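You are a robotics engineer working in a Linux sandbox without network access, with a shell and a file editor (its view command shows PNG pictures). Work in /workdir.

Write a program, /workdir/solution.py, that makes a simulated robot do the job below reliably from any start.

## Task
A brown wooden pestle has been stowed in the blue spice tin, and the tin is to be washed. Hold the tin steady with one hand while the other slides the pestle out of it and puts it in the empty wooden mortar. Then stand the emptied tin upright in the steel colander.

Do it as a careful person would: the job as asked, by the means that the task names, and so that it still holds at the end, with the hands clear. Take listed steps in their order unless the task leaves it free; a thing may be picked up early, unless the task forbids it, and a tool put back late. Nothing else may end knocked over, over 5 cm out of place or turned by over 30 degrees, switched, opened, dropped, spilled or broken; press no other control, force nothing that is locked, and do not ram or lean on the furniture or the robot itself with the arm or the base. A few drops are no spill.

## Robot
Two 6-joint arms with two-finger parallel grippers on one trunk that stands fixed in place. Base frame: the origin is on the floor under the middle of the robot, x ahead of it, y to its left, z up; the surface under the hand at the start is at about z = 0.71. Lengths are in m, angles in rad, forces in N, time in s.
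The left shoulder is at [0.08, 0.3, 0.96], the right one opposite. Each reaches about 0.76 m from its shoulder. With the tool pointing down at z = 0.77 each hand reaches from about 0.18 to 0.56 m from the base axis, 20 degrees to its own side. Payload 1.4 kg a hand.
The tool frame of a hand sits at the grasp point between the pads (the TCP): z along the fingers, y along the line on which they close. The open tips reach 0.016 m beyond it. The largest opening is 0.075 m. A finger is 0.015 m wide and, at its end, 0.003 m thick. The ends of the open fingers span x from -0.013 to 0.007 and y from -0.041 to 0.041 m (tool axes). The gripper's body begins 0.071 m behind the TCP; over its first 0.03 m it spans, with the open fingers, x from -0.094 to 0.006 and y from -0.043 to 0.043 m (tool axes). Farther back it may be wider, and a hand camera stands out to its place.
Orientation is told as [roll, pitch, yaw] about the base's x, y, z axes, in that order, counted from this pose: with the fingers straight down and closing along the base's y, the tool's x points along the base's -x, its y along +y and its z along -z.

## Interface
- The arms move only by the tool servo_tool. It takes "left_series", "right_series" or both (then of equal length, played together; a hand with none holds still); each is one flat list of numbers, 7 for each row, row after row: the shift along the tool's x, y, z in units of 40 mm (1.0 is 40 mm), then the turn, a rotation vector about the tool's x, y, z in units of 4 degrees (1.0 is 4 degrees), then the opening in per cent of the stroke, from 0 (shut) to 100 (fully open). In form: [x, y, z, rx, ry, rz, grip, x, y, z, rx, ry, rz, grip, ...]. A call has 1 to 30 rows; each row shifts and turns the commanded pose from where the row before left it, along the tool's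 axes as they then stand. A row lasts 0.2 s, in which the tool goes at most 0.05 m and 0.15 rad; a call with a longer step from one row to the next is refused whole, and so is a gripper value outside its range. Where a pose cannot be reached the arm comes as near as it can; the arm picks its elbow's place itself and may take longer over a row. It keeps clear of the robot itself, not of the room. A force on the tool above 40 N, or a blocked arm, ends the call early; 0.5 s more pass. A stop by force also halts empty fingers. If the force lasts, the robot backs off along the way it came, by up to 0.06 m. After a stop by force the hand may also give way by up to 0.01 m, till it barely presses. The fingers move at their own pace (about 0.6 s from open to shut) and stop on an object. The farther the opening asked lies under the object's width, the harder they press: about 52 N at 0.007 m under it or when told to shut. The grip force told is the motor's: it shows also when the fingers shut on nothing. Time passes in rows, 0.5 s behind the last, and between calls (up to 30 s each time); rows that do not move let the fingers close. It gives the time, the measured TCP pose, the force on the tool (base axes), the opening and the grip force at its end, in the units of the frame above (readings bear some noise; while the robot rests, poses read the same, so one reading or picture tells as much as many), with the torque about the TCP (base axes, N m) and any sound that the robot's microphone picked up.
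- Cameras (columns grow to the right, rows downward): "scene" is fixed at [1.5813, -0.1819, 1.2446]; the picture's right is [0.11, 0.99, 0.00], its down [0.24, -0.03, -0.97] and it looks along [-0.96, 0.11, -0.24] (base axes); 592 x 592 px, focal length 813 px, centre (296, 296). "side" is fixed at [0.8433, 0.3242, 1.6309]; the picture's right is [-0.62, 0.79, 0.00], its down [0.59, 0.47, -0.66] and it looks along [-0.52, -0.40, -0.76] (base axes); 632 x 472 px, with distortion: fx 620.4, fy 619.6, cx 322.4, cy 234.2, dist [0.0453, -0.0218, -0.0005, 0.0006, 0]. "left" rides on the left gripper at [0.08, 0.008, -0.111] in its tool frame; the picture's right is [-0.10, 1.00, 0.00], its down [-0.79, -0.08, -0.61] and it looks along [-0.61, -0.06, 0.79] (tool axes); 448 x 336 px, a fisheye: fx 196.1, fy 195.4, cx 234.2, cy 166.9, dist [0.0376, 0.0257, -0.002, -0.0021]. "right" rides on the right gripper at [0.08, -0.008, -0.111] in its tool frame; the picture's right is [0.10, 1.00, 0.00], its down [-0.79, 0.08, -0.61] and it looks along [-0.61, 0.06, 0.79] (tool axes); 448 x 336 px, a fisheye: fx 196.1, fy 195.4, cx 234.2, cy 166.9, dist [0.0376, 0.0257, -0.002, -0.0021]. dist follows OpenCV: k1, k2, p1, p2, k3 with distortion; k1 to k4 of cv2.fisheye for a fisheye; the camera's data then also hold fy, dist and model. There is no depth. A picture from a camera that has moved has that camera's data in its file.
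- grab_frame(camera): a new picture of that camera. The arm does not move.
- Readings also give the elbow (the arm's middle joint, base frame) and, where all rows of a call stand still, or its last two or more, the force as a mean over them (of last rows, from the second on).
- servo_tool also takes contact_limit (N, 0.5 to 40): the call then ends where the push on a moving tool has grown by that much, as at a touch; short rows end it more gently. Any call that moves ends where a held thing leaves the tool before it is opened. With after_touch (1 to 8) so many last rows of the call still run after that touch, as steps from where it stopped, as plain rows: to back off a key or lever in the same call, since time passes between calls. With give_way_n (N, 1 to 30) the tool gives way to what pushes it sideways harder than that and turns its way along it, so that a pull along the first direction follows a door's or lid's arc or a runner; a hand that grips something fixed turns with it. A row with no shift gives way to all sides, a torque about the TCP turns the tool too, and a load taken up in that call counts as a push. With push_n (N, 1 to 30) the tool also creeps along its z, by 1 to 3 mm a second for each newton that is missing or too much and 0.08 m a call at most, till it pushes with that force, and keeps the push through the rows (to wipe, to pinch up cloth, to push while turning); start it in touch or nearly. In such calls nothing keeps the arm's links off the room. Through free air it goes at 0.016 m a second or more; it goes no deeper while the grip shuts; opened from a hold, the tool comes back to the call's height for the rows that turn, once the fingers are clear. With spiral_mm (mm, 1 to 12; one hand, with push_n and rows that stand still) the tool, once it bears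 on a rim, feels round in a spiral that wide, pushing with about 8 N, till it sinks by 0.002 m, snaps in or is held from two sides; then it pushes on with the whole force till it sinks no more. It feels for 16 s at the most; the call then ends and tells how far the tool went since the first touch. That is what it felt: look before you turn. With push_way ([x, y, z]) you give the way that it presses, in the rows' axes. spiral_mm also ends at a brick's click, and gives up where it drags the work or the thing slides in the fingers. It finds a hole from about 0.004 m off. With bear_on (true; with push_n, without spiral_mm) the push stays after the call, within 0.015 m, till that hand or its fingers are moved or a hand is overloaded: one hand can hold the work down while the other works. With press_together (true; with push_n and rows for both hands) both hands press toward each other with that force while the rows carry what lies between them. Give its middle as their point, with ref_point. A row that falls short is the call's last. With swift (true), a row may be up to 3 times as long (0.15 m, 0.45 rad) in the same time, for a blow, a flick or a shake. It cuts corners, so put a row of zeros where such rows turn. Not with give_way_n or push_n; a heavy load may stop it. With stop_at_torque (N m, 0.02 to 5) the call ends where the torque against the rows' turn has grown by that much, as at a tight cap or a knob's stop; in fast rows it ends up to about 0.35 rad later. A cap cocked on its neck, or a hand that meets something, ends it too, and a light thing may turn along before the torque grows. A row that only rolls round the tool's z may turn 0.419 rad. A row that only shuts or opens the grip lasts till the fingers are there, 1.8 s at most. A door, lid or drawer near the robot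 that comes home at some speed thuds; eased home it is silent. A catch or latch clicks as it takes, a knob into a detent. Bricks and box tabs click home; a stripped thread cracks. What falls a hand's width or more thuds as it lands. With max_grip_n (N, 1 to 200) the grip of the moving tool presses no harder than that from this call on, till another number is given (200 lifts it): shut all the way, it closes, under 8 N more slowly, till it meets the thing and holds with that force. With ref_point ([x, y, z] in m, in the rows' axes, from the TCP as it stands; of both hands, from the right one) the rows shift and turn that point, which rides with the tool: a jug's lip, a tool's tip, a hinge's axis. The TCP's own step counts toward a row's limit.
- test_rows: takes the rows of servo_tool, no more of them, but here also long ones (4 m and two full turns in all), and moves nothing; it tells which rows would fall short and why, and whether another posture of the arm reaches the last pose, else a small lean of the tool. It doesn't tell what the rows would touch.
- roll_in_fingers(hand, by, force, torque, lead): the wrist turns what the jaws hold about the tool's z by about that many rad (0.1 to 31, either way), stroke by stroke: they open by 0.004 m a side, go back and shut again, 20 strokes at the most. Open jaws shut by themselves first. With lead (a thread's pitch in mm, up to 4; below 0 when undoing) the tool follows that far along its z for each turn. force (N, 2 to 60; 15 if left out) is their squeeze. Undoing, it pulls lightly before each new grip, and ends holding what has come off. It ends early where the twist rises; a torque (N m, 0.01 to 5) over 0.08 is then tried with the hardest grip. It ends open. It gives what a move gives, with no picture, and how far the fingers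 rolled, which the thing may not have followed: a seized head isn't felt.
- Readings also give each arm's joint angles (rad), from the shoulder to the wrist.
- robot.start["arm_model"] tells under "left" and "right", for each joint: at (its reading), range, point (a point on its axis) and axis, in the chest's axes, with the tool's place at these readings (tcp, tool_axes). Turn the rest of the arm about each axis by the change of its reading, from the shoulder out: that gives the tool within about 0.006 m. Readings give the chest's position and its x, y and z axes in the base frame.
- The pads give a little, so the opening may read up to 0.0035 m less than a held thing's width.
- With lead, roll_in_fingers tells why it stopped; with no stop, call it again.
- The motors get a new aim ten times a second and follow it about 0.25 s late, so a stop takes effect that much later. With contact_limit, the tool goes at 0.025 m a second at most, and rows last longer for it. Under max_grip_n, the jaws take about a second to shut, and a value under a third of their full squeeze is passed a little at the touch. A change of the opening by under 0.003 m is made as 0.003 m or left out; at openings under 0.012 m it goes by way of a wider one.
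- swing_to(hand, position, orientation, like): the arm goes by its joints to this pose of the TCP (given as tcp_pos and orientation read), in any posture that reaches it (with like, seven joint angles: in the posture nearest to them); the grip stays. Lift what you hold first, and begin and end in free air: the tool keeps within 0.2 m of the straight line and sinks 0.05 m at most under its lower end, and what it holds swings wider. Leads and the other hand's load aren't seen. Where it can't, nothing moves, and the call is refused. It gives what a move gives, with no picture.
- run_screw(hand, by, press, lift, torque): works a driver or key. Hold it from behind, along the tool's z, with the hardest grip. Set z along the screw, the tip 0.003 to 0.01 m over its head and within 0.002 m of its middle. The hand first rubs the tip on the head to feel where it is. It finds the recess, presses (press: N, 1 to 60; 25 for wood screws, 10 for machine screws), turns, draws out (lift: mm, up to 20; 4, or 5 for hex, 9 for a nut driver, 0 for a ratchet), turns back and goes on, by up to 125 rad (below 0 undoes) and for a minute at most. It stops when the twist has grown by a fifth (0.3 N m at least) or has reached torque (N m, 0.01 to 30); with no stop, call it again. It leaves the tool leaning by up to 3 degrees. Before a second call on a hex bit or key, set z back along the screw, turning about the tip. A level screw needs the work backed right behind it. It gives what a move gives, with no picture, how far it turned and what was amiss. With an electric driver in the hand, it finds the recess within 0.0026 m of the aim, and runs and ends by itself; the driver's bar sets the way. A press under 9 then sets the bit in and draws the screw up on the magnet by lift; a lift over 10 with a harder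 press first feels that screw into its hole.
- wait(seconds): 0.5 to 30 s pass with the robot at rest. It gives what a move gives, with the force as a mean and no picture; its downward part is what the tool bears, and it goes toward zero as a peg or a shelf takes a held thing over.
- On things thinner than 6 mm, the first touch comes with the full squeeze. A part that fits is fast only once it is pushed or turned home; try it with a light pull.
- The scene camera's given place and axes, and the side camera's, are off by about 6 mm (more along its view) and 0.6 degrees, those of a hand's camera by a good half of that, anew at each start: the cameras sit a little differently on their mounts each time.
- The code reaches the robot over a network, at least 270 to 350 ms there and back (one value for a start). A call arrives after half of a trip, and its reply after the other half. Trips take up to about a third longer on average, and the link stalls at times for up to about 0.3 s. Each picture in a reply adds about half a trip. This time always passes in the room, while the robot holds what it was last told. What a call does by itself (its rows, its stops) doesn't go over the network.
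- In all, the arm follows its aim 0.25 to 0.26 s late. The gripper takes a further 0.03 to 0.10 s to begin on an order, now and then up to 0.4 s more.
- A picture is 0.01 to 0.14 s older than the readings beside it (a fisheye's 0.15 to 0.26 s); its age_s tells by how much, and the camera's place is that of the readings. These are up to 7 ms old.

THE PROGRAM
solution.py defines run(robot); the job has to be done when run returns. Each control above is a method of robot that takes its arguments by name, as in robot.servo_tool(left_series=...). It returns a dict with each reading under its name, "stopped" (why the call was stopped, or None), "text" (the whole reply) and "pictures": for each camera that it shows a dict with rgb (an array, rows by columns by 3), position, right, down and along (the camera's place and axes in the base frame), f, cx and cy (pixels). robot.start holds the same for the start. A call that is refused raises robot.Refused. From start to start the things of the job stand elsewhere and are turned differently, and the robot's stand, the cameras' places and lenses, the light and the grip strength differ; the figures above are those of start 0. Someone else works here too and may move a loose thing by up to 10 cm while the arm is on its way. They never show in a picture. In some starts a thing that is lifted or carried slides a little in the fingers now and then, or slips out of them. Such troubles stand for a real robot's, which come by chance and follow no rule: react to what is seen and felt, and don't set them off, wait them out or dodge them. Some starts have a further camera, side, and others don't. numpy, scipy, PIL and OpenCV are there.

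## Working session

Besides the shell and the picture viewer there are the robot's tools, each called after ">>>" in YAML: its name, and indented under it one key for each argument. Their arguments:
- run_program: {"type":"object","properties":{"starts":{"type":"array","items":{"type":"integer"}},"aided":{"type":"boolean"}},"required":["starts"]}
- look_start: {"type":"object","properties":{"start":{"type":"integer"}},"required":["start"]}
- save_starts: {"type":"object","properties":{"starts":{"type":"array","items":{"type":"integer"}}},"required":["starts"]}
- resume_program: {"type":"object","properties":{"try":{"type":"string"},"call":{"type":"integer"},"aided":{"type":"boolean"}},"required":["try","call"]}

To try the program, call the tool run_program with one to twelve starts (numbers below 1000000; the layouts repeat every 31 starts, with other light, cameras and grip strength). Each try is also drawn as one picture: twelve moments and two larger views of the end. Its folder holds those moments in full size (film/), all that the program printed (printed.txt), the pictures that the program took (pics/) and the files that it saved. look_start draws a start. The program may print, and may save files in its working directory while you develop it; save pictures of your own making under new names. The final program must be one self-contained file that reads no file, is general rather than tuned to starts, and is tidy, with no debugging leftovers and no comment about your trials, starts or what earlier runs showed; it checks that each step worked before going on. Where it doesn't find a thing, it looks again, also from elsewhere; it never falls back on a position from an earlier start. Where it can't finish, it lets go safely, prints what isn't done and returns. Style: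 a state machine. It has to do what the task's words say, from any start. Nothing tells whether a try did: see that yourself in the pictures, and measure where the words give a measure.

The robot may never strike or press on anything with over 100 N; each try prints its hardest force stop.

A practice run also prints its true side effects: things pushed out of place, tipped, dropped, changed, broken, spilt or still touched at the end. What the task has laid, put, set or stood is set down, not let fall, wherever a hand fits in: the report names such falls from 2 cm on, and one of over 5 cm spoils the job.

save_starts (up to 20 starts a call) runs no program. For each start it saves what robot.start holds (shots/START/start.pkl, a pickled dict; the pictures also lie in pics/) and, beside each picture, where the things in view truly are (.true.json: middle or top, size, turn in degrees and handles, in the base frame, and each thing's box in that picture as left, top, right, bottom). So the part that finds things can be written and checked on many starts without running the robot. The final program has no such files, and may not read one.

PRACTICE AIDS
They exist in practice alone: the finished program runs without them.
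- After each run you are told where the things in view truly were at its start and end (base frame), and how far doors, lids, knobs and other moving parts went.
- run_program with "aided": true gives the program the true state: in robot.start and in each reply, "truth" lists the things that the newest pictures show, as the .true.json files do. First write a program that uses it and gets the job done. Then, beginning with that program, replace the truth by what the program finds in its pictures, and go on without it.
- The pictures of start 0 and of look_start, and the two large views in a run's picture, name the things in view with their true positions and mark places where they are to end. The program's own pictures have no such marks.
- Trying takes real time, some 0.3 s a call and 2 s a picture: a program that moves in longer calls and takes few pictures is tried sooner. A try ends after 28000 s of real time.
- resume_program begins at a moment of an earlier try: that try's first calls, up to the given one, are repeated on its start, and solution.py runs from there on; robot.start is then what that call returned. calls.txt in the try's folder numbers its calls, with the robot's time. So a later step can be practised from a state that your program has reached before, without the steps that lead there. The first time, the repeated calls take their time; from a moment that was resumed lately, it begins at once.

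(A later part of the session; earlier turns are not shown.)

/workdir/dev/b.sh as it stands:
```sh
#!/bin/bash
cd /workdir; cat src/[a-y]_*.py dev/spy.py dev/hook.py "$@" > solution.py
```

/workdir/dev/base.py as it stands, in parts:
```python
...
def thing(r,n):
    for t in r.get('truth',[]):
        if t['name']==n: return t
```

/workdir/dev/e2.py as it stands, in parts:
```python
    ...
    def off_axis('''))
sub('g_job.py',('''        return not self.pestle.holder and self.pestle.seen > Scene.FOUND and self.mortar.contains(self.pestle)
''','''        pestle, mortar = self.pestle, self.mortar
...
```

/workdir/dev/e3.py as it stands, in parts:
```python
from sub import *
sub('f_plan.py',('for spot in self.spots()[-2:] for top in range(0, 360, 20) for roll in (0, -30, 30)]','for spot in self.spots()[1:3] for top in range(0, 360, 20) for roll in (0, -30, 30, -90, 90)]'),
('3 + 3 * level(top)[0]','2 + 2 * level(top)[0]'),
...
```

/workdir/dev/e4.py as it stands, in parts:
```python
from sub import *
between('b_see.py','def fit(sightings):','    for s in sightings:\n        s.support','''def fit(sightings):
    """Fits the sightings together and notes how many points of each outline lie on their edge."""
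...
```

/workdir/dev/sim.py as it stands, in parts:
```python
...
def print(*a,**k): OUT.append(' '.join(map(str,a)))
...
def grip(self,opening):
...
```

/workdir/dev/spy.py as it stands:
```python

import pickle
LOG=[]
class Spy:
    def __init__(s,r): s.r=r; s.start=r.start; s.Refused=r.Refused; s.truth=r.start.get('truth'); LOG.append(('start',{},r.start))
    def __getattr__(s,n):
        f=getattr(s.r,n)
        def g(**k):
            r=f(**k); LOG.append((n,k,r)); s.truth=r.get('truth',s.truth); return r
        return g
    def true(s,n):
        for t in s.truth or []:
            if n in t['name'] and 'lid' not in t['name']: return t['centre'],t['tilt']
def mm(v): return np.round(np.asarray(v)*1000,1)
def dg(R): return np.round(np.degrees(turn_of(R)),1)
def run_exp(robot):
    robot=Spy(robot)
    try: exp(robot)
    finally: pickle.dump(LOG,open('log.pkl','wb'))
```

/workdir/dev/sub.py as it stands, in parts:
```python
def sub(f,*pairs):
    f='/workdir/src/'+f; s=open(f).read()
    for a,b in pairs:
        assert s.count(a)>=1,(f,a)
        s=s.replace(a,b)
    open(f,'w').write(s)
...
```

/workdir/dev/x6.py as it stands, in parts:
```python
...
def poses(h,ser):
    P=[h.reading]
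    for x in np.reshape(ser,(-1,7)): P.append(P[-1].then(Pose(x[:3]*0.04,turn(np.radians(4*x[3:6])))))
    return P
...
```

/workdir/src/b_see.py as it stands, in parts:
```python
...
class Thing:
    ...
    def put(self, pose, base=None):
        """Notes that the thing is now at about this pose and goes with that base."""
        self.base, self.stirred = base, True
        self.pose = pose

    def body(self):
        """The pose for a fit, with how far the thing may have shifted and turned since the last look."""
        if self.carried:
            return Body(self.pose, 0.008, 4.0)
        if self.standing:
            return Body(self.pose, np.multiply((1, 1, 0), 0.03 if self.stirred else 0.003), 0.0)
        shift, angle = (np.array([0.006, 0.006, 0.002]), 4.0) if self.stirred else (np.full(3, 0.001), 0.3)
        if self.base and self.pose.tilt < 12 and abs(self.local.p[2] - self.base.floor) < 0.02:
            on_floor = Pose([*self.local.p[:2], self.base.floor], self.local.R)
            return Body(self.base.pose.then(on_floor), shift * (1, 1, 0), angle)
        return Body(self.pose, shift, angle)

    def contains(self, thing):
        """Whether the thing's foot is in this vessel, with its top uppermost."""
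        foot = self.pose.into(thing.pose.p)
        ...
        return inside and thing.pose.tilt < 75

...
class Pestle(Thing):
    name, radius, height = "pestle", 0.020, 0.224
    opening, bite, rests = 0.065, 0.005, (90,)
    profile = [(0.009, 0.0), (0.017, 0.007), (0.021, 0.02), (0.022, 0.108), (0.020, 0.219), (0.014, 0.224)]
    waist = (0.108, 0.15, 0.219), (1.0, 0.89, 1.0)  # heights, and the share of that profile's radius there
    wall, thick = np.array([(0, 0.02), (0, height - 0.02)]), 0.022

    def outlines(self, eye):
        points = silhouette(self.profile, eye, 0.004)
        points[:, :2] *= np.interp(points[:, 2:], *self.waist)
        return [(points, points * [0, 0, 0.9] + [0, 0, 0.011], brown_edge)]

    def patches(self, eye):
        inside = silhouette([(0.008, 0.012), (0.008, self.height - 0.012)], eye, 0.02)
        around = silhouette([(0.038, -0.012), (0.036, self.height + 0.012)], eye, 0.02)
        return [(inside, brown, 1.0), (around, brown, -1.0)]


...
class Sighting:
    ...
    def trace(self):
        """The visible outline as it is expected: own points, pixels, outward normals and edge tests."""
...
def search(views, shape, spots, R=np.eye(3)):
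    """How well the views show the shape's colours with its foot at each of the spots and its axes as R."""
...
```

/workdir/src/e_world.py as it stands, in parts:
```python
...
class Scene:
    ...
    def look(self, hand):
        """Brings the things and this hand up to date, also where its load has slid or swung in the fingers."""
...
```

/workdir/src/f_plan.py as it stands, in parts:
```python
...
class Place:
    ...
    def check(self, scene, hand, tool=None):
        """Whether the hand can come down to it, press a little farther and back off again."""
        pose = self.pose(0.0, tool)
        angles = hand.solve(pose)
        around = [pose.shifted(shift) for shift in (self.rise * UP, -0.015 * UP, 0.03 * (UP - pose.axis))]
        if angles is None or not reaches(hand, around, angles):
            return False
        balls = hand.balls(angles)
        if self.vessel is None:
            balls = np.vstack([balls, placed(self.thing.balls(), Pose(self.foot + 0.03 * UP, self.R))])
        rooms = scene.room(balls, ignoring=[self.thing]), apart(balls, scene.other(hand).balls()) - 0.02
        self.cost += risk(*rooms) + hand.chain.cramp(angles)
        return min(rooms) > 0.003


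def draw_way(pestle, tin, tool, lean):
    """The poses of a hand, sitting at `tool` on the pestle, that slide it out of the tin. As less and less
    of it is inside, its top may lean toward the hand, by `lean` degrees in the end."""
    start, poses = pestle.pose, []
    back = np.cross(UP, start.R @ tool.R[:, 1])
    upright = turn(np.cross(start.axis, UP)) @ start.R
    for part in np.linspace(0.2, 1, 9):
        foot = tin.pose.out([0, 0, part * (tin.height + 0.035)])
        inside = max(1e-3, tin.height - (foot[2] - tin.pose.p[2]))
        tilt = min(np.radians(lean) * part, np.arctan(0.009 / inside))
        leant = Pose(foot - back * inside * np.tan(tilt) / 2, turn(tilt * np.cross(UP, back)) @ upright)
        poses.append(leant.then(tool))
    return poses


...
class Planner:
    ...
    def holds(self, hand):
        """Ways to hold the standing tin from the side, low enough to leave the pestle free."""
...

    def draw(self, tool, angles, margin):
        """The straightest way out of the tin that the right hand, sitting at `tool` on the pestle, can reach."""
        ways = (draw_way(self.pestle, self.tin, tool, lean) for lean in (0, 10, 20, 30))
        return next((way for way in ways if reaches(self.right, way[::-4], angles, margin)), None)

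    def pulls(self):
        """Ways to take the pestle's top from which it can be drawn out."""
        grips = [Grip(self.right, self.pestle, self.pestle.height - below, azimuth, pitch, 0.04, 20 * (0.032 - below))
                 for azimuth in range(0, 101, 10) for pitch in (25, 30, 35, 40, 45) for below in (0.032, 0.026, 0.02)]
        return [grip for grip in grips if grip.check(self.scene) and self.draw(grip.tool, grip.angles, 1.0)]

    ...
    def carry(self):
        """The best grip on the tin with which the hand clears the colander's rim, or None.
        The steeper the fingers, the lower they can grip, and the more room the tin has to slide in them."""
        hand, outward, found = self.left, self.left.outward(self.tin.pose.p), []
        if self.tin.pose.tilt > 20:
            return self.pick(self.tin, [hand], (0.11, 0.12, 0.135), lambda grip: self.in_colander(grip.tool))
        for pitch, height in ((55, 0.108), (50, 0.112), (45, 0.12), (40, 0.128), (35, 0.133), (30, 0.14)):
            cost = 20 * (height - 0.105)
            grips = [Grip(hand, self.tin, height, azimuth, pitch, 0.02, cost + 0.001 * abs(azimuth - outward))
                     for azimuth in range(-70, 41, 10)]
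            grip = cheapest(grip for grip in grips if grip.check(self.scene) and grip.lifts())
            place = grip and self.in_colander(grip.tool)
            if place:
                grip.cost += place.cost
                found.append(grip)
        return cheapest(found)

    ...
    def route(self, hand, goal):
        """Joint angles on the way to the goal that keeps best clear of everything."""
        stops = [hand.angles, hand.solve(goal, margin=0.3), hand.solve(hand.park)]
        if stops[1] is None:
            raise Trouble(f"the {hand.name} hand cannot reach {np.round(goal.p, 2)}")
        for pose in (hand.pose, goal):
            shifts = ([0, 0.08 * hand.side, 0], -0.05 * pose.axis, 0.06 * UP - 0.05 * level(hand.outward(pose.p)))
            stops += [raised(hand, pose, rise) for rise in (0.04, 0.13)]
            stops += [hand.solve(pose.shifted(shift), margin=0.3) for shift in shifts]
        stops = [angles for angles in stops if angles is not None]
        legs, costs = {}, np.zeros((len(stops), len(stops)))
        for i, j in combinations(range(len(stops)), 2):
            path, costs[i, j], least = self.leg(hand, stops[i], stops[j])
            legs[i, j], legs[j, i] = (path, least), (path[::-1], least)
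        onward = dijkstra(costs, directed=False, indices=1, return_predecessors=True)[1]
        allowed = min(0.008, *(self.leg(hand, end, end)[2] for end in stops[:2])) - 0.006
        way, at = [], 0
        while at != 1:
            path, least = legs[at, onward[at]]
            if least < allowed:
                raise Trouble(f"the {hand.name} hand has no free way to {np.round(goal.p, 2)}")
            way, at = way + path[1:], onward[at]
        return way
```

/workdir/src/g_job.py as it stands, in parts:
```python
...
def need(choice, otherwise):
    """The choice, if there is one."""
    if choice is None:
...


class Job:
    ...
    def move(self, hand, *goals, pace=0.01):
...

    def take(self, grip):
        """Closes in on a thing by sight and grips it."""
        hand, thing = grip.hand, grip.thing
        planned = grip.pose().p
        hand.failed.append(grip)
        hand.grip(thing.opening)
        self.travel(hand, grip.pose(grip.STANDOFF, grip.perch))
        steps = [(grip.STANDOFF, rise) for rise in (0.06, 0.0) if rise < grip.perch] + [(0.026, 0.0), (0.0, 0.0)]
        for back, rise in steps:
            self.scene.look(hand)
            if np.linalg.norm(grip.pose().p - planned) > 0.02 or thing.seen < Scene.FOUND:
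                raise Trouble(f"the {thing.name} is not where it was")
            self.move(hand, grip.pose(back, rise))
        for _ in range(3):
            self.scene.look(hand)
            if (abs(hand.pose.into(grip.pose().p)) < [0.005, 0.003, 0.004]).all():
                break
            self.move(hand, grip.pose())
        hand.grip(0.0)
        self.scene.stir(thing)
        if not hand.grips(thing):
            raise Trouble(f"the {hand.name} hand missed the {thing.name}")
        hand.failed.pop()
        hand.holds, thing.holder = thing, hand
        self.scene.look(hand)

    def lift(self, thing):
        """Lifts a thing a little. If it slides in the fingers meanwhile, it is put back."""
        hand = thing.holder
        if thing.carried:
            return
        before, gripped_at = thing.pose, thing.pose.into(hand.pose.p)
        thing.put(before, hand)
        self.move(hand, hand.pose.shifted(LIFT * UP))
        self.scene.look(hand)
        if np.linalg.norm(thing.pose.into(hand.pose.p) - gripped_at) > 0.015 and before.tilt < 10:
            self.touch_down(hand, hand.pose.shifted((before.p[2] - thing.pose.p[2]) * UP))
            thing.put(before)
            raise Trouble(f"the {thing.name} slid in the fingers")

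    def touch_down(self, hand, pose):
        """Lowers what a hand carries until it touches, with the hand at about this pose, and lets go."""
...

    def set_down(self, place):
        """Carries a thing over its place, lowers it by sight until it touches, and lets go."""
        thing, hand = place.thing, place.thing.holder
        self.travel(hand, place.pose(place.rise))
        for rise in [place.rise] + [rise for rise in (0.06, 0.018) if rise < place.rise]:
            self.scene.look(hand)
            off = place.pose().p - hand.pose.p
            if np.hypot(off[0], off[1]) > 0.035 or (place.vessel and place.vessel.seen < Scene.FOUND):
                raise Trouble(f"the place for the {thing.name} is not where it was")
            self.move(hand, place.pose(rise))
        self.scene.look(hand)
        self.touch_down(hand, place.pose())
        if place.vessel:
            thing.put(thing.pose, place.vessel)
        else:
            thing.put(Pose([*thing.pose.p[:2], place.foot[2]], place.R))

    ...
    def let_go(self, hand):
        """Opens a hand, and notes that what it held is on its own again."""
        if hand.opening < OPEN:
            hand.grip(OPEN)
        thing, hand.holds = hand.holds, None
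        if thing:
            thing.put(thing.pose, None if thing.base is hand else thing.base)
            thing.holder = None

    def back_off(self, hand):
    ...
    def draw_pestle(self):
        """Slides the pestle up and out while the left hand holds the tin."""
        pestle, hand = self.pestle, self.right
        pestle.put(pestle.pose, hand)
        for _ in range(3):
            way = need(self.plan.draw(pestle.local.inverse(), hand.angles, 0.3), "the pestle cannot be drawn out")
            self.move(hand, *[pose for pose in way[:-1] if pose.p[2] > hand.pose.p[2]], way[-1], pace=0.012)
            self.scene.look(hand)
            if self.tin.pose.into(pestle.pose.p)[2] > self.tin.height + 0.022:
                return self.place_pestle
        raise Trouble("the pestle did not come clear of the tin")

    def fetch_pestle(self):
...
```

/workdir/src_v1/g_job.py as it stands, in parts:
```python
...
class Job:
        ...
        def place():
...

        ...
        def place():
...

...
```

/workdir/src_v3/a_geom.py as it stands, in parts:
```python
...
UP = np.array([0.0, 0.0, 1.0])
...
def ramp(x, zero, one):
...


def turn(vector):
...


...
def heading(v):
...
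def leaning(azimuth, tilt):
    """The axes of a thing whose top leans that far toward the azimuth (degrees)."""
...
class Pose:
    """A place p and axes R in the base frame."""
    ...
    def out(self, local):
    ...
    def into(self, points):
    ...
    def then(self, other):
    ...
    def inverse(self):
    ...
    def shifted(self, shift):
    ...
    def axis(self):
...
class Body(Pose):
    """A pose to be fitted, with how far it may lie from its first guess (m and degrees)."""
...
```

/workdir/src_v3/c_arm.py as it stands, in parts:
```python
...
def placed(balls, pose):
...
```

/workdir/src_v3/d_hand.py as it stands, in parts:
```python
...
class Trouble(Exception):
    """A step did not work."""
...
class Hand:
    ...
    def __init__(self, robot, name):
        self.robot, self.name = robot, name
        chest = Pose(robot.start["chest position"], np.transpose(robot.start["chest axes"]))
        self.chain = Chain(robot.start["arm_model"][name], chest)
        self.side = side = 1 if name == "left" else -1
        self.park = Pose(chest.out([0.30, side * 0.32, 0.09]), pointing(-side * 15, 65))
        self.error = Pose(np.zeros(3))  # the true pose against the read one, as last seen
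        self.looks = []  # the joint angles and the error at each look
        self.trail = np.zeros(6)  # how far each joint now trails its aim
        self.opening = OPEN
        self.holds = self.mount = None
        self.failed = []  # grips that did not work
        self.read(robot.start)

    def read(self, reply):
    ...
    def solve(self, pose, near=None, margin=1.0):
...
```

```bash
cd /workdir; python - <<'E'
import glob,re
for f in sorted(glob.glob('runs/01[89]_*/trace.txt')+glob.glob('runs/02[012]_*/trace.txt')):
    L=open(f).read().split('\n'); first=None; out=[]
    last=None
    for l in L:
        m=re.search(r'pes ([\d.]+) e(\[.*?\]) t(\d+)/(\d+)',l)
        if m: last=m
        if l.startswith('STATE') and last and any(k in l for k in('hold_tin','grip_pestle','draw_pestle')): out.append('%s t%s/%s'%(l.split()[1][0],last[3],last[4]))
        if 'STATE draw_pestle' in l: break
    if any(abs(int(o.split('t')[-1].split('/')[0])-int(o.split('/')[1]))>=3 for o in out): print(f[5:-10],*out)
print(len(glob.glob('runs/01[89]_*/trace.txt')+glob.glob('runs/02[012]_*/trace.txt')))
E
head -8 runs/021_start318/trace.txt | cut -c1-250
```

```text
018_start203 h t3/0 g t3/0 d t3/0
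018_start211 h t3/0 g t3/0 g t3/5 d t2/5
019_start10 h t3/0 g t4/0 d t4/0
019_start16 h t3/0 h t1/0 g t1/0 d t2/0
019_start203 h t3/0 g t3/0 d t4/0
019_start5 h t3/0 g t2/0 d t2/0
019_start8 h t3/0 g t4/0 d t1/0
020_start13 h t4/0 g t5/0 d t5/1
020_start19 h t3/0 g t3/0 d t3/0
020_start24 h t5/0 g t5/0 d t6/0
020_start3 h t3/0 g t3/0 d t1/0
021_start314 h t1/0 g t1/0 d t3/0
021_start318 h t7/0 g t8/0 d t8/1
021_start319 h t3/0 g t4/0 d t3/0
021_start320 h t4/0 g t5/0 d t5/1
021_start321 h t4/0 g t5/0 d t4/0
022_start322 h t5/0 h t5/0 g t5/0 d t5/1
022_start325 h t1/0 h t5/0 h t4/0 g t4/0 d t3/0
022_start327 h t2/0 g t2/0 d t5/1
022_start328 h t1/0 h t94/0 g t1/0 g t1/0 d t2/1
022_start330 h t2/0 h t2/0 g t2/0 d t3/0
022_start333 h t1/0 g t6/0 d t6/1
39
STATE survey #0 cpu 1
  #4 look mor 0.76 e[1, 7, 0] | col 0.72 e[0, 0, -2] | tin 0.47 e[-1, 4, 0] t0/0 | pes 0.57 e[0, -5, -1] t7/0 l[1, -2, -2][1.8, 0.6, -1.1] r[6, 10, -7][2.3, -2.7, 3.2]
  #4 look mor 0.76 e[1, 8, 0] | col 0.71 e[0, 0, -2] | tin 0.47 e[-1, 4, 0] t0/0 | pes 0.50 e[0, -5, -1] t7/0 l[0, -2, -2][1.8, 0.6, -1.0] r[6, 10, -7][2.3, -2.7, 3.2]
STATE hold_tin #4 cpu 3
  #5 r n7 at [ 0.299 -0.321  1.051] miss [ 0.8 -0.8 -1.3] [ 0.4 -0.2 -0.1] F [2.1, 1.8, 0.7] w 0.075 
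 take tin left h 0.09 az 0 pitch 14 cost 1.82
  #7 l n21 at [ 0.585 -0.103  0.943] miss [ 0.4  0.5 -1. ] [-0.2  0.2  0.2] F [-10.1, 9.3, 0.8] w 0.075 
  #10 look mor 0.60 e[1, 10, 0] | col 0.68 e[0, 0, -2] | tin 0.52 e[-1, 5, 0] t0/0 | pes 0.54 e[0, -6, -1] t7/0 l[6, 4, -2][2.5, 3.3, 1.9]
```

```bash
cd /workdir; cp -r src src_v4; cat dev/sub.py; cd dev; python - <<'E'
from sub import *
sub('b_see.py',
("""    def body(self):
        \"\"\"The pose for a fit, with how far""","""    def release(self):
        \"\"\"Notes that no hand holds the thing any more. In a vessel it sinks to the floor.\"\"\"
        pose, self.holder = self.pose, None
        vessel = next((vessel for vessel in self.vessels if vessel.contains(self)), None)
        if vessel:
            pose = Pose([*pose.p[:2], vessel.pose.p[2] + vessel.floor + self.radius * np.hypot(*pose.axis[:2])], pose.R)
        self.put(pose, vessel)

    def body(self):
        \"\"\"The pose for a fit, with how far"""),
("""    wall, thick = np.array([(0, 0.02), (0, height - 0.02)]), 0.022

""","""    wall, thick = np.array([(0, 0.02), (0, height - 0.02)]), 0.022

    def body(self):
        \"\"\"Too little of it shows in the tin to tell its tilt, but it leans only where its top is near the wall.\"\"\"
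        if not (isinstance(self.base, Tin) and self.base.standing):
            return super().body()
        top = self.local.out(self.height * UP)
        R = leaning(heading(top), 11 * ramp(np.hypot(top[0], top[1]), 0.01, 0.028))
        local = Pose([*(top - self.height * R[:, 2])[:2], self.base.floor], R)
        return Body(self.base.pose.then(local), np.multiply((1, 1, 0), 0.012 if self.stirred else 0.002), 0.0)

"""))
sub('d_hand.py',
("""        self.failed = []  # grips that did not work
""","""        self.last_grip, self.failed = None, []  # the grip taken last, and those that did not work
"""))
sub('f_plan.py',
("""            balls = np.vstack([balls, placed(self.thing.balls(), Pose(self.foot + 0.03 * UP, self.R))])
""","""            way_off = [placed(hand.shape, pose.shifted(rise * UP - 0.055 * pose.axis)) for rise in (0.0, 0.04, 0.08)]
            balls = np.vstack([balls, *way_off, placed(self.thing.balls(), Pose(self.foot + 0.03 * UP, self.R))])
"""),
("""def draw_way(pestle, tin, tool, lean):
    \"\"\"The poses of a hand, sitting at `tool` on the pestle, that slide it out of the tin. As less and less
    of it is inside, its top may lean toward the hand, by `lean` degrees in the end.\"\"\"""",
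"""def draw_way(pestle, tin, tool, lean, swing):
    \"\"\"The poses of a hand, sitting at `tool` on the pestle, that slide it out of the tin. As less and less of it
    is inside, its top may lean toward the hand and the hand swing round it, by so many degrees in the end.\"\"\""""),
("""        poses.append(leant.then(tool))
""","""        poses.append(leant.then(Pose(np.zeros(3), turn(np.radians(swing) * part ** 2 * UP))).then(tool))
"""),
("""    def draw(self, tool, angles, margin):""","""    def draw(self, tool, angles, margin=1.0, swings=(0,)):"""),
("""        ways = (draw_way(self.pestle, self.tin, tool, lean) for lean in (0, 10, 20, 30))""",
"""        ways = (draw_way(self.pestle, self.tin, tool, lean, swing) for swing in swings for lean in (0, 10, 20, 30))"""),
("self.draw(grip.tool, grip.angles, 1.0)]","self.draw(grip.tool, grip.angles)]"),
("""hand.solve(goal, margin=0.3), hand.solve(hand.park)]""","""hand.solve(goal, margin=0.3), hand.solve(hand.park), hand.looks[-1][0]]"""))
sub('g_job.py',
("""        hand.failed.pop()
        hand.holds, thing.holder = thing, hand
""","""        hand.last_grip, hand.holds, thing.holder = hand.failed.pop(), thing, hand
"""),
("""            thing.put(before)
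            raise Trouble""","""            thing.put(before, thing.base)
            raise Trouble"""),
("""        if place.vessel:
            thing.put(thing.pose, place.vessel)
        else:
""","""        if place.vessel is None:
"""),
("""        thing, hand.holds = hand.holds, None
        if thing:
            thing.put(thing.pose, None if thing.base is hand else thing.base)
            thing.holder = None
""","""        if hand.holds:
            hand.holds.release()
            hand.holds = None
"""),
("""        pestle, hand = self.pestle, self.right
        pestle.put(pestle.pose, hand)
        for _ in range(3):
            way = need(self.plan.draw(pestle.local.inverse(), hand.angles, 0.3), "the pestle cannot be drawn out")
            self.move(hand, *[pose for pose in way[:-1] if pose.p[2] > hand.pose.p[2]], way[-1], pace=0.012)
            self.scene.look(hand)
            if self.tin.pose.into(pestle.pose.p)[2] > self.tin.height + 0.022:
                return self.place_pestle
        raise Trouble("the pestle did not come clear of the tin")
""","""        pestle, tin, hand = self.pestle, self.tin, self.right
        pestle.put(pestle.pose, hand)
        for _ in range(3):
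            way = self.plan.draw(pestle.local.inverse(), hand.angles, 0.3, swings=(0, -20, 20, -40))
            if way is None:
                break
            self.move(hand, *[pose for pose in way[:-1] if pose.p[2] > hand.pose.p[2]], way[-1], pace=0.012)
            self.scene.look(hand)
            if tin.pose.into(pestle.pose.p)[2] > tin.height + 0.022:
                return self.place_pestle
        if not tin.contains(pestle):
            return self.place_pestle
        hand.failed.append(hand.last_grip)
        self.touch_down(hand, hand.pose.shifted((tin.floor - tin.pose.into(pestle.pose.p)[2]) * UP))
        raise Trouble("the pestle does not come clear of the tin with this grip")
"""))
E
awk 'length>120 {print FILENAME": "FNR}' ../src/*.py; (python sim.py still 52 114 176 8 > s1.txt 2>&1 & python sim.py move 150 105 > s2.txt 2>&1; wait); cut -c1-500 s1.txt s2.txt
```

```text
def sub(f,*pairs):
    f='/workdir/src/'+f; s=open(f).read()
    for a,b in pairs:
        assert s.count(a)>=1,(f,a)
        s=s.replace(a,b)
    open(f,'w').write(s)
def between(f,a,b,new):
    f='/workdir/src/'+f; s=open(f).read(); i=s.index(a); j=s.index(b,i) if b else len(s)
    open(f,'w').write(s[:i]+new+s[j:])
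OK  52 {'m': [0.5, -0.36], 'c': [0.55, 0.13], 't': [0.64, -0.16]} cpu 19 room 10 bring_tin left tin bring_tin/withdraw/back_off apart 12 grip_pestle fall 0 | hold_tin <l-35/14 1.5> grip_pestle <r10/45 0.7> draw_pestle place_pestle take_tin bring_tin take_tin <l-50/55 0.1> place_tin finish 
OK  114 {'m': [0.5, -0.36], 'c': [0.55, 0.13], 't': [0.64, -0.16]} cpu 18 room 9 take_tin left tin take/take/travel apart 13 grip_pestle fall 0 | hold_tin <l-35/14 1.5> grip_pestle <r10/45 0.7> draw_pestle place_pestle take_tin bring_tin take_tin <l-50/55 0.1> place_tin finish 
OK  176 {'m': [0.5, -0.36], 'c': [0.55, 0.13], 't': [0.64, -0.16]} cpu 20 room 7 hold_tin left tin take/take/move apart 11 grip_pestle fall 0 | hold_tin <l-30/14 1.1> grip_pestle <r20/45 0.9> draw_pestle place_pestle take_tin bring_tin take_tin <l-50/55 0.1> place_tin finish 
OK  8 {'m': [0.51, -0.28], 'c': [0.57, 0.11], 't': [0.64, -0.11]} cpu 18 room -1 take_tin left tin take/take/travel [-0.007 -0.041  0.013] 0.003 tcp [ 0.459 -0.098  0.874] -47 apart 6 grip_pestle fall 0 | hold_tin <l-5/14 1.5> grip_pestle <r60/30 0.9> draw_pestle place_pestle take_tin bring_tin take_tin <l-50/55 0.2> place_tin finish 
OK  150 {'m': [0.55, -0.31], 'c': [0.5, 0.21], 't': [0.61, -0.16]} cpu 22 room 6 bring_tin left tin bring_tin/withdraw/back_off apart 13 grip_pestle fall 0 | hold_tin <l-30/14 1.1> grip_pestle <r10/45 0.8> draw_pestle place_pestle take_tin bring_tin take_tin <l-40/55 0.1> place_tin finish 
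OK  105 {'m': [0.66, -0.34], 'c': [0.63, 0.42], 't': [0.61, 0.0]} cpu 17 room 8 take_tin left tin take/take/move apart 4 grip_pestle fall 0 | hold_tin <l-70/14 1.2> grip_pestle <r80/25 1.0> draw_pestle place_pestle take_tin <l-30/50 0.3> place_tin finish 
```

```bash
cd /workdir/dev; python - <<'E'
from sub import *
sub('f_plan.py',("azimuth, pitch, 0.02, cost + 0.001","azimuth, pitch, 0.035, cost + 0.001"))
E
(python sim.py still 0:16 > s1.txt 2>&1 & python sim.py still 16:31 > s2.txt 2>&1; wait); cat s1.txt s2.txt | sed "s/{.*}//; s/|.*place_pestle//; s/[a-z_]*\/[a-z_\/]* //" | cut -c1-200
```

```text
OK  0  cpu 16 room 7 take_tin left tin apart 8 grip_pestle fall 0  take_tin <l-10/55 0.2> place_tin finish 
OK  1  cpu 11 room 10 place_tin left tin apart 0 grip_pestle fall 0  take_tin <l-10/35 1.2> place_tin finish 
OK  2  cpu 18 room 8 place_tin left tin apart 8 grip_pestle fall 0  take_tin <l-30/45 0.5> place_tin finish 
OK  3  cpu 13 room 3 place_tin left colander apart 8 grip_pestle fall 0  take_tin <l-20/30 1.6> place_tin finish 
OK  4  cpu 17 room 9 hold_tin left tin apart 8 grip_pestle fall 0  take_tin <l-10/55 0.2> place_tin finish 
OK  5  cpu 13 room 7 place_tin left tin apart 8 grip_pestle fall 0  take_tin <l-10/45 0.6> place_tin finish 
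OK  6  cpu 15 room 7 take_tin left tin apart 9 grip_pestle fall 0  take_tin <l-40/50 0.3> place_tin finish 
OK  7  cpu 16 room 6 take_tin left tin apart 9 grip_pestle fall 0  take_tin <l-30/45 0.5> place_tin finish 
OK  8  cpu 19 room 2 hold_tin left colander apart 6 grip_pestle fall 0  take_tin bring_tin take_tin <l-50/55 0.2> place_tin finish 
OK  9  cpu 11 room 8 place_tin left tin apart 7 grip_pestle fall 0  take_tin <l-20/35 1.0> place_tin finish 
OK  10  cpu 14 room 9 take_tin left tin apart 5 grip_pestle fall 0  take_tin <l-20/55 0.2> place_tin finish 
OK  11  cpu 14 room 7 place_tin left tin apart 14 grip_pestle fall 0  take_tin <l-60/55 0.2> place_tin finish 
OK  12  cpu 16 room 9 take_tin left tin apart 9 grip_pestle fall 0  take_tin <l-30/50 0.3> place_tin finish 
OK  13  cpu 14 room 9 place_tin left tin apart 10 grip_pestle fall 0  take_tin <l-10/50 0.3> place_tin finish 
OK  14  cpu 14 room 8 hold_tin left tin apart 11 grip_pestle fall 0  take_tin <l-20/55 0.2> place_tin finish 
OK  15  cpu 15 room 6 take_tin left tin apart 10 grip_pestle fall 0  take_tin <l-70/55 0.2> place_tin finish 
OK  16  cpu 46 room 7 hold_tin left tin apart 7 grip_pestle fall 0  take_tin <l-40/35 1.0> place_tin finish 
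OK  17  cpu 15 room 7 place_tin left tin apart 14 grip_pestle fall 0  take_tin <l-10/55 0.1> place_tin finish 
OK  18  cpu 17 room 8 take_tin left tin apart 5 grip_pestle fall 0  take_tin <l-30/45 0.4> place_tin finish 
OK  19  cpu 15 room 8 take_tin left tin apart 10 grip_pestle fall 0  take_tin <l-20/55 0.2> place_tin finish 
OK  20  cpu 16 room 7 place_tin left tin apart 9 grip_pestle fall 0  take_tin <l-30/50 0.3> place_tin finish 
OK  21  cpu 19 room 7 bring_tin left tin apart 8 grip_pestle fall 0  take_tin bring_tin take_tin <l-50/55 0.1> place_tin finish 
OK  22  cpu 14 room 8 take_tin left tin apart 8 grip_pestle fall 0  take_tin <l-30/30 1.4> place_tin finish 
OK  23  cpu 14 room 8 hold_tin left tin apart 13 grip_pestle fall 0  take_tin <l-20/50 0.4> place_tin finish 
OK  24  cpu 16 room 11 place_tin left tin apart 8 grip_pestle fall 0  take_tin <l-30/50 0.2> place_tin finish 
OK  25  cpu 17 room 6 take_tin left tin apart 0 grip_pestle fall 0  take_tin <l-30/55 0.1> place_tin finish 
OK  26  cpu 15 room 7 take_tin left tin apart 11 grip_pestle fall 0  take_tin <l-30/45 0.6> place_tin finish 
OK  27  cpu 16 room 9 take_tin left tin apart 7 grip_pestle fall 0  take_tin <l-30/50 0.3> place_tin finish 
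OK  28  cpu 14 room 9 take_tin left tin apart 11 grip_pestle fall 0  take_tin <l-20/40 0.8> place_tin finish 
OK  29  cpu 14 room 8 place_tin left tin apart 11 grip_pestle fall 0  take_tin <l-30/45 0.6> place_tin finish 
OK  30  cpu 15 room 10 place_tin left tin apart 7 grip_pestle fall 0  take_tin <l-30/55 0.2> place_tin finish 
```

```bash
cd /workdir/dev; bash b.sh; cp -r ../src /tmp/src_sim; (nohup python sim.py move 200:290 > s3.txt 2>&1 &)
```

```text
(no output)
```

>>> run_program:
  starts: [411,318,47,52,78,83,24,320]
  aided: true

```text
start 411: the program ran to its end; ended at 227 s after 162 calls; force stops 0; side effects: none; picture: runs/025_start411/film.png
truly, at the start (base frame, m): anise tin middle [0.64, -0.108, 0.79], turned -90.0 degrees; wooden pestle middle [0.64, -0.108, 0.826], turned -90.0 degrees; wooden mortar middle [0.511, -0.277, 0.761], turned 58.0 degrees; colander middle [0.575, 0.113, 0.772], turned 96.0 degrees
truly, at the end (base frame, m): anise tin middle [0.574, 0.118, 0.812], turned -78.0 degrees; wooden pestle middle [0.499, -0.31, 0.818], turned -129.0 degrees; wooden mortar middle [0.511, -0.277, 0.761], turned 58.0 degrees; colander middle [0.575, 0.113, 0.772], turned 96.0 degrees; tin lid middle [0.52, -0.508, 0.72], turned -90.0 degrees
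#162 Done: the pestle is in the mortar and the tin stands in the colander.

start 318: the program ran to its end; ended at 231 s after 171 calls; force stops 0; side effects: none; picture: runs/025_start318/film.png
truly, at the start (base frame, m): anise tin middle [0.64, -0.108, 0.79], turned -90.0 degrees; wooden pestle middle [0.64, -0.108, 0.826], turned -90.0 degrees; wooden mortar middle [0.511, -0.277, 0.761], turned 58.0 degrees; colander middle [0.575, 0.113, 0.772], turned 96.0 degrees
truly, at the end (base frame, m): anise tin middle [0.563, 0.119, 0.812], turned -45.0 degrees; wooden pestle middle [0.506, -0.312, 0.818], turned -157.0 degrees; wooden mortar middle [0.511, -0.277, 0.761], turned 58.0 degrees; colander middle [0.575, 0.113, 0.772], turned 96.0 degrees; tin lid middle [0.52, -0.508, 0.72], turned -90.0 degrees
#171 Done: the pestle is in the mortar and the tin stands in the colander.

start 47: the program ran to its end; ended at 282 s after 186 calls; force stops 0; side effects: none; picture: runs/025_start47/film.png
truly, at the start (base frame, m): anise tin middle [0.64, -0.153, 0.79], turned -90.0 degrees; wooden pestle middle [0.64, -0.153, 0.826], turned -90.0 degrees; wooden mortar middle [0.586, -0.385, 0.761], turned 118.0 degrees; colander middle [0.583, 0.078, 0.772], turned 85.0 degrees
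truly, at the end (base frame, m): anise tin middle [0.585, 0.083, 0.812], turned -44.0 degrees; wooden pestle middle [0.553, -0.397, 0.817], turned -103.0 degrees; wooden mortar middle [0.586, -0.385, 0.761], turned 118.0 degrees; colander middle [0.583, 0.078, 0.772], turned 85.0 degrees
#186 Done: the pestle is in the mortar and the tin stands in the colander.

start 52: the program ran to its end; ended at 424 s after 203 calls; force stops 0; side effects: caddy tipped; caddy was dropped, not set down; picture: runs/025_start52/film.png
truly, at the start (base frame, m): anise tin middle [0.64, -0.159, 0.79], turned -90.0 degrees; wooden pestle middle [0.64, -0.159, 0.826], turned -90.0 degrees; wooden mortar middle [0.503, -0.36, 0.761], turned 91.0 degrees; colander middle [0.551, 0.134, 0.772], turned 67.0 degrees
truly, at the end (base frame, m): anise tin middle [0.584, -0.123, 0.745], turned -87.0 degrees; wooden pestle middle [0.476, -0.383, 0.817], turned -79.0 degrees; wooden mortar middle [0.503, -0.36, 0.761], turned 91.0 degrees; colander middle [0.551, 0.134, 0.772], turned 67.0 degrees
#143 place_tin: the tin slipped out of the left hand
#176 place_tin: the tin slipped out of the left hand
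#183 bring_tin: no hand can get at the tin
#187 bring_tin: no hand can get at the tin
#191 bring_tin: no hand can get at the tin
#195 bring_tin: no hand can get at the tin
#199 bring_tin: no hand can get at the tin
#203 bring_tin: no hand can get at the tin
#203 Not done: the tin does not stand in the colander.

start 78: the program ran to its end; ended at 313 s after 219 calls; force stops 0; side effects: none; picture: runs/025_start78/film.png
truly, at the start (base frame, m): anise tin middle [0.64, -0.153, 0.79], turned -90.0 degrees; wooden pestle middle [0.64, -0.153, 0.826], turned -90.0 degrees; wooden mortar middle [0.586, -0.385, 0.761], turned 118.0 degrees; colander middle [0.583, 0.078, 0.772], turned 85.0 degrees; tin lid middle [0.52, -0.553, 0.72], turned -90.0 degrees
truly, at the end (base frame, m): anise tin middle [0.578, 0.082, 0.812], turned -46.0 degrees; wooden pestle middle [0.552, -0.395, 0.817], turned -84.0 degrees; wooden mortar middle [0.586, -0.385, 0.761], turned 118.0 degrees; colander middle [0.583, 0.078, 0.772], turned 85.0 degrees
#163 take_tin: the tin slid in the fingers
#219 Done: the pestle is in the mortar and the tin stands in the colander.

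start 83: the program ran to its end; ended at 222 s after 159 calls; force stops 0; side effects: none; picture: runs/025_start83/film.png
truly, at the start (base frame, m): anise tin middle [0.64, -0.159, 0.79], turned -90.0 degrees; wooden pestle middle [0.64, -0.159, 0.826], turned -90.0 degrees; wooden mortar middle [0.503, -0.36, 0.761], turned 91.0 degrees; colander middle [0.551, 0.134, 0.772], turned 67.0 degrees; tin lid middle [0.52, -0.559, 0.72], turned -90.0 degrees
truly, at the end (base frame, m): anise tin middle [0.553, 0.132, 0.812], turned -42.0 degrees; wooden pestle middle [0.477, -0.384, 0.817], turned -80.0 degrees; wooden mortar middle [0.503, -0.36, 0.761], turned 91.0 degrees; colander middle [0.551, 0.134, 0.772], turned 67.0 degrees
#159 Done: the pestle is in the mortar and the tin stands in the colander.

start 24: the program ran to its end; ended at 228 s after 174 calls; force stops 0; side effects: none; picture: runs/025_start24/film.png
truly, at the start (base frame, m): anise tin middle [0.596, 0.0, 0.79], turned -90.0 degrees; wooden pestle middle [0.596, 0.0, 0.826], turned -90.0 degrees; wooden mortar middle [0.567, -0.228, 0.761], turned 123.0 degrees; colander middle [0.437, 0.302, 0.772], turned -126.0 degrees; tin lid middle [0.476, -0.4, 0.72], turned -90.0 degrees; wind guard middle [0.45, -0.715, 0.809], turned -90.0 degrees; bottle cap middle [0.83, -0.342, 0.902], turned -90.0 degrees; jar lid middle [0.821, -0.242, 0.785], turned -20.0 degrees; clay pot middle [0.445, -0.735, 0.844], turned -115.0 degrees; fish sauce bottle middle [0.83, -0.342, 0.81], turned -90.0 degrees; sugar jar middle [0.82, -0.242, 0.746], turned -20.0 degrees
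truly, at the end (base frame, m): anise tin middle [0.441, 0.3, 0.812], turned -68.0 degrees; wooden pestle middle [0.554, -0.261, 0.818], turned -105.0 degrees; wooden mortar middle [0.567, -0.228, 0.761], turned 123.0 degrees; colander middle [0.437, 0.302, 0.772], turned -126.0 degrees; tin lid middle [0.476, -0.4, 0.72], turned -90.0 degrees
#118 take_tin: the tin slid in the fingers
#174 Done: the pestle is in the mortar and the tin stands in the colander.

start 320: the program ran to its end; ended at 187 s after 136 calls; force stops 0; side effects: none; picture: runs/025_start320/film.png
truly, at the start (base frame, m): anise tin middle [0.554, 0.0, 0.79], turned -90.0 degrees; wooden pestle middle [0.554, 0.0, 0.826], turned -90.0 degrees; wooden mortar middle [0.517, -0.148, 0.761], turned 11.0 degrees; colander middle [0.514, 0.23, 0.772], turned -90.0 degrees; tin lid middle [0.434, -0.4, 0.72], turned -90.0 degrees; bottle cap middle [0.788, -0.342, 0.902], turned -90.0 degrees; jar lid middle [0.779, -0.242, 0.785], turned -20.0 degrees; fish sauce bottle middle [0.788, -0.342, 0.81], turned -90.0 degrees; sugar jar middle [0.778, -0.242, 0.746], turned -20.0 degrees; jar lid middle [0.783, -0.153, 0.785], turned -80.0 degrees; wind guard middle [0.5, -0.715, 0.809], turned -90.0 degrees; salt jar middle [0.783, -0.152, 0.746], turned -80.0 degrees; clay pot middle [0.495, -0.735, 0.844], turned -115.0 degrees
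truly, at the end (base frame, m): anise tin middle [0.515, 0.231, 0.812], turned -81.0 degrees; wooden pestle middle [0.515, -0.183, 0.818], turned -121.0 degrees; wooden mortar middle [0.517, -0.148, 0.761], turned 11.0 degrees; colander middle [0.514, 0.23, 0.772], turned -90.0 degrees; tin lid middle [0.434, -0.4, 0.72], turned -90.0 degrees
#136 Done: the pestle is in the mortar and the tin stands in the colander.
```

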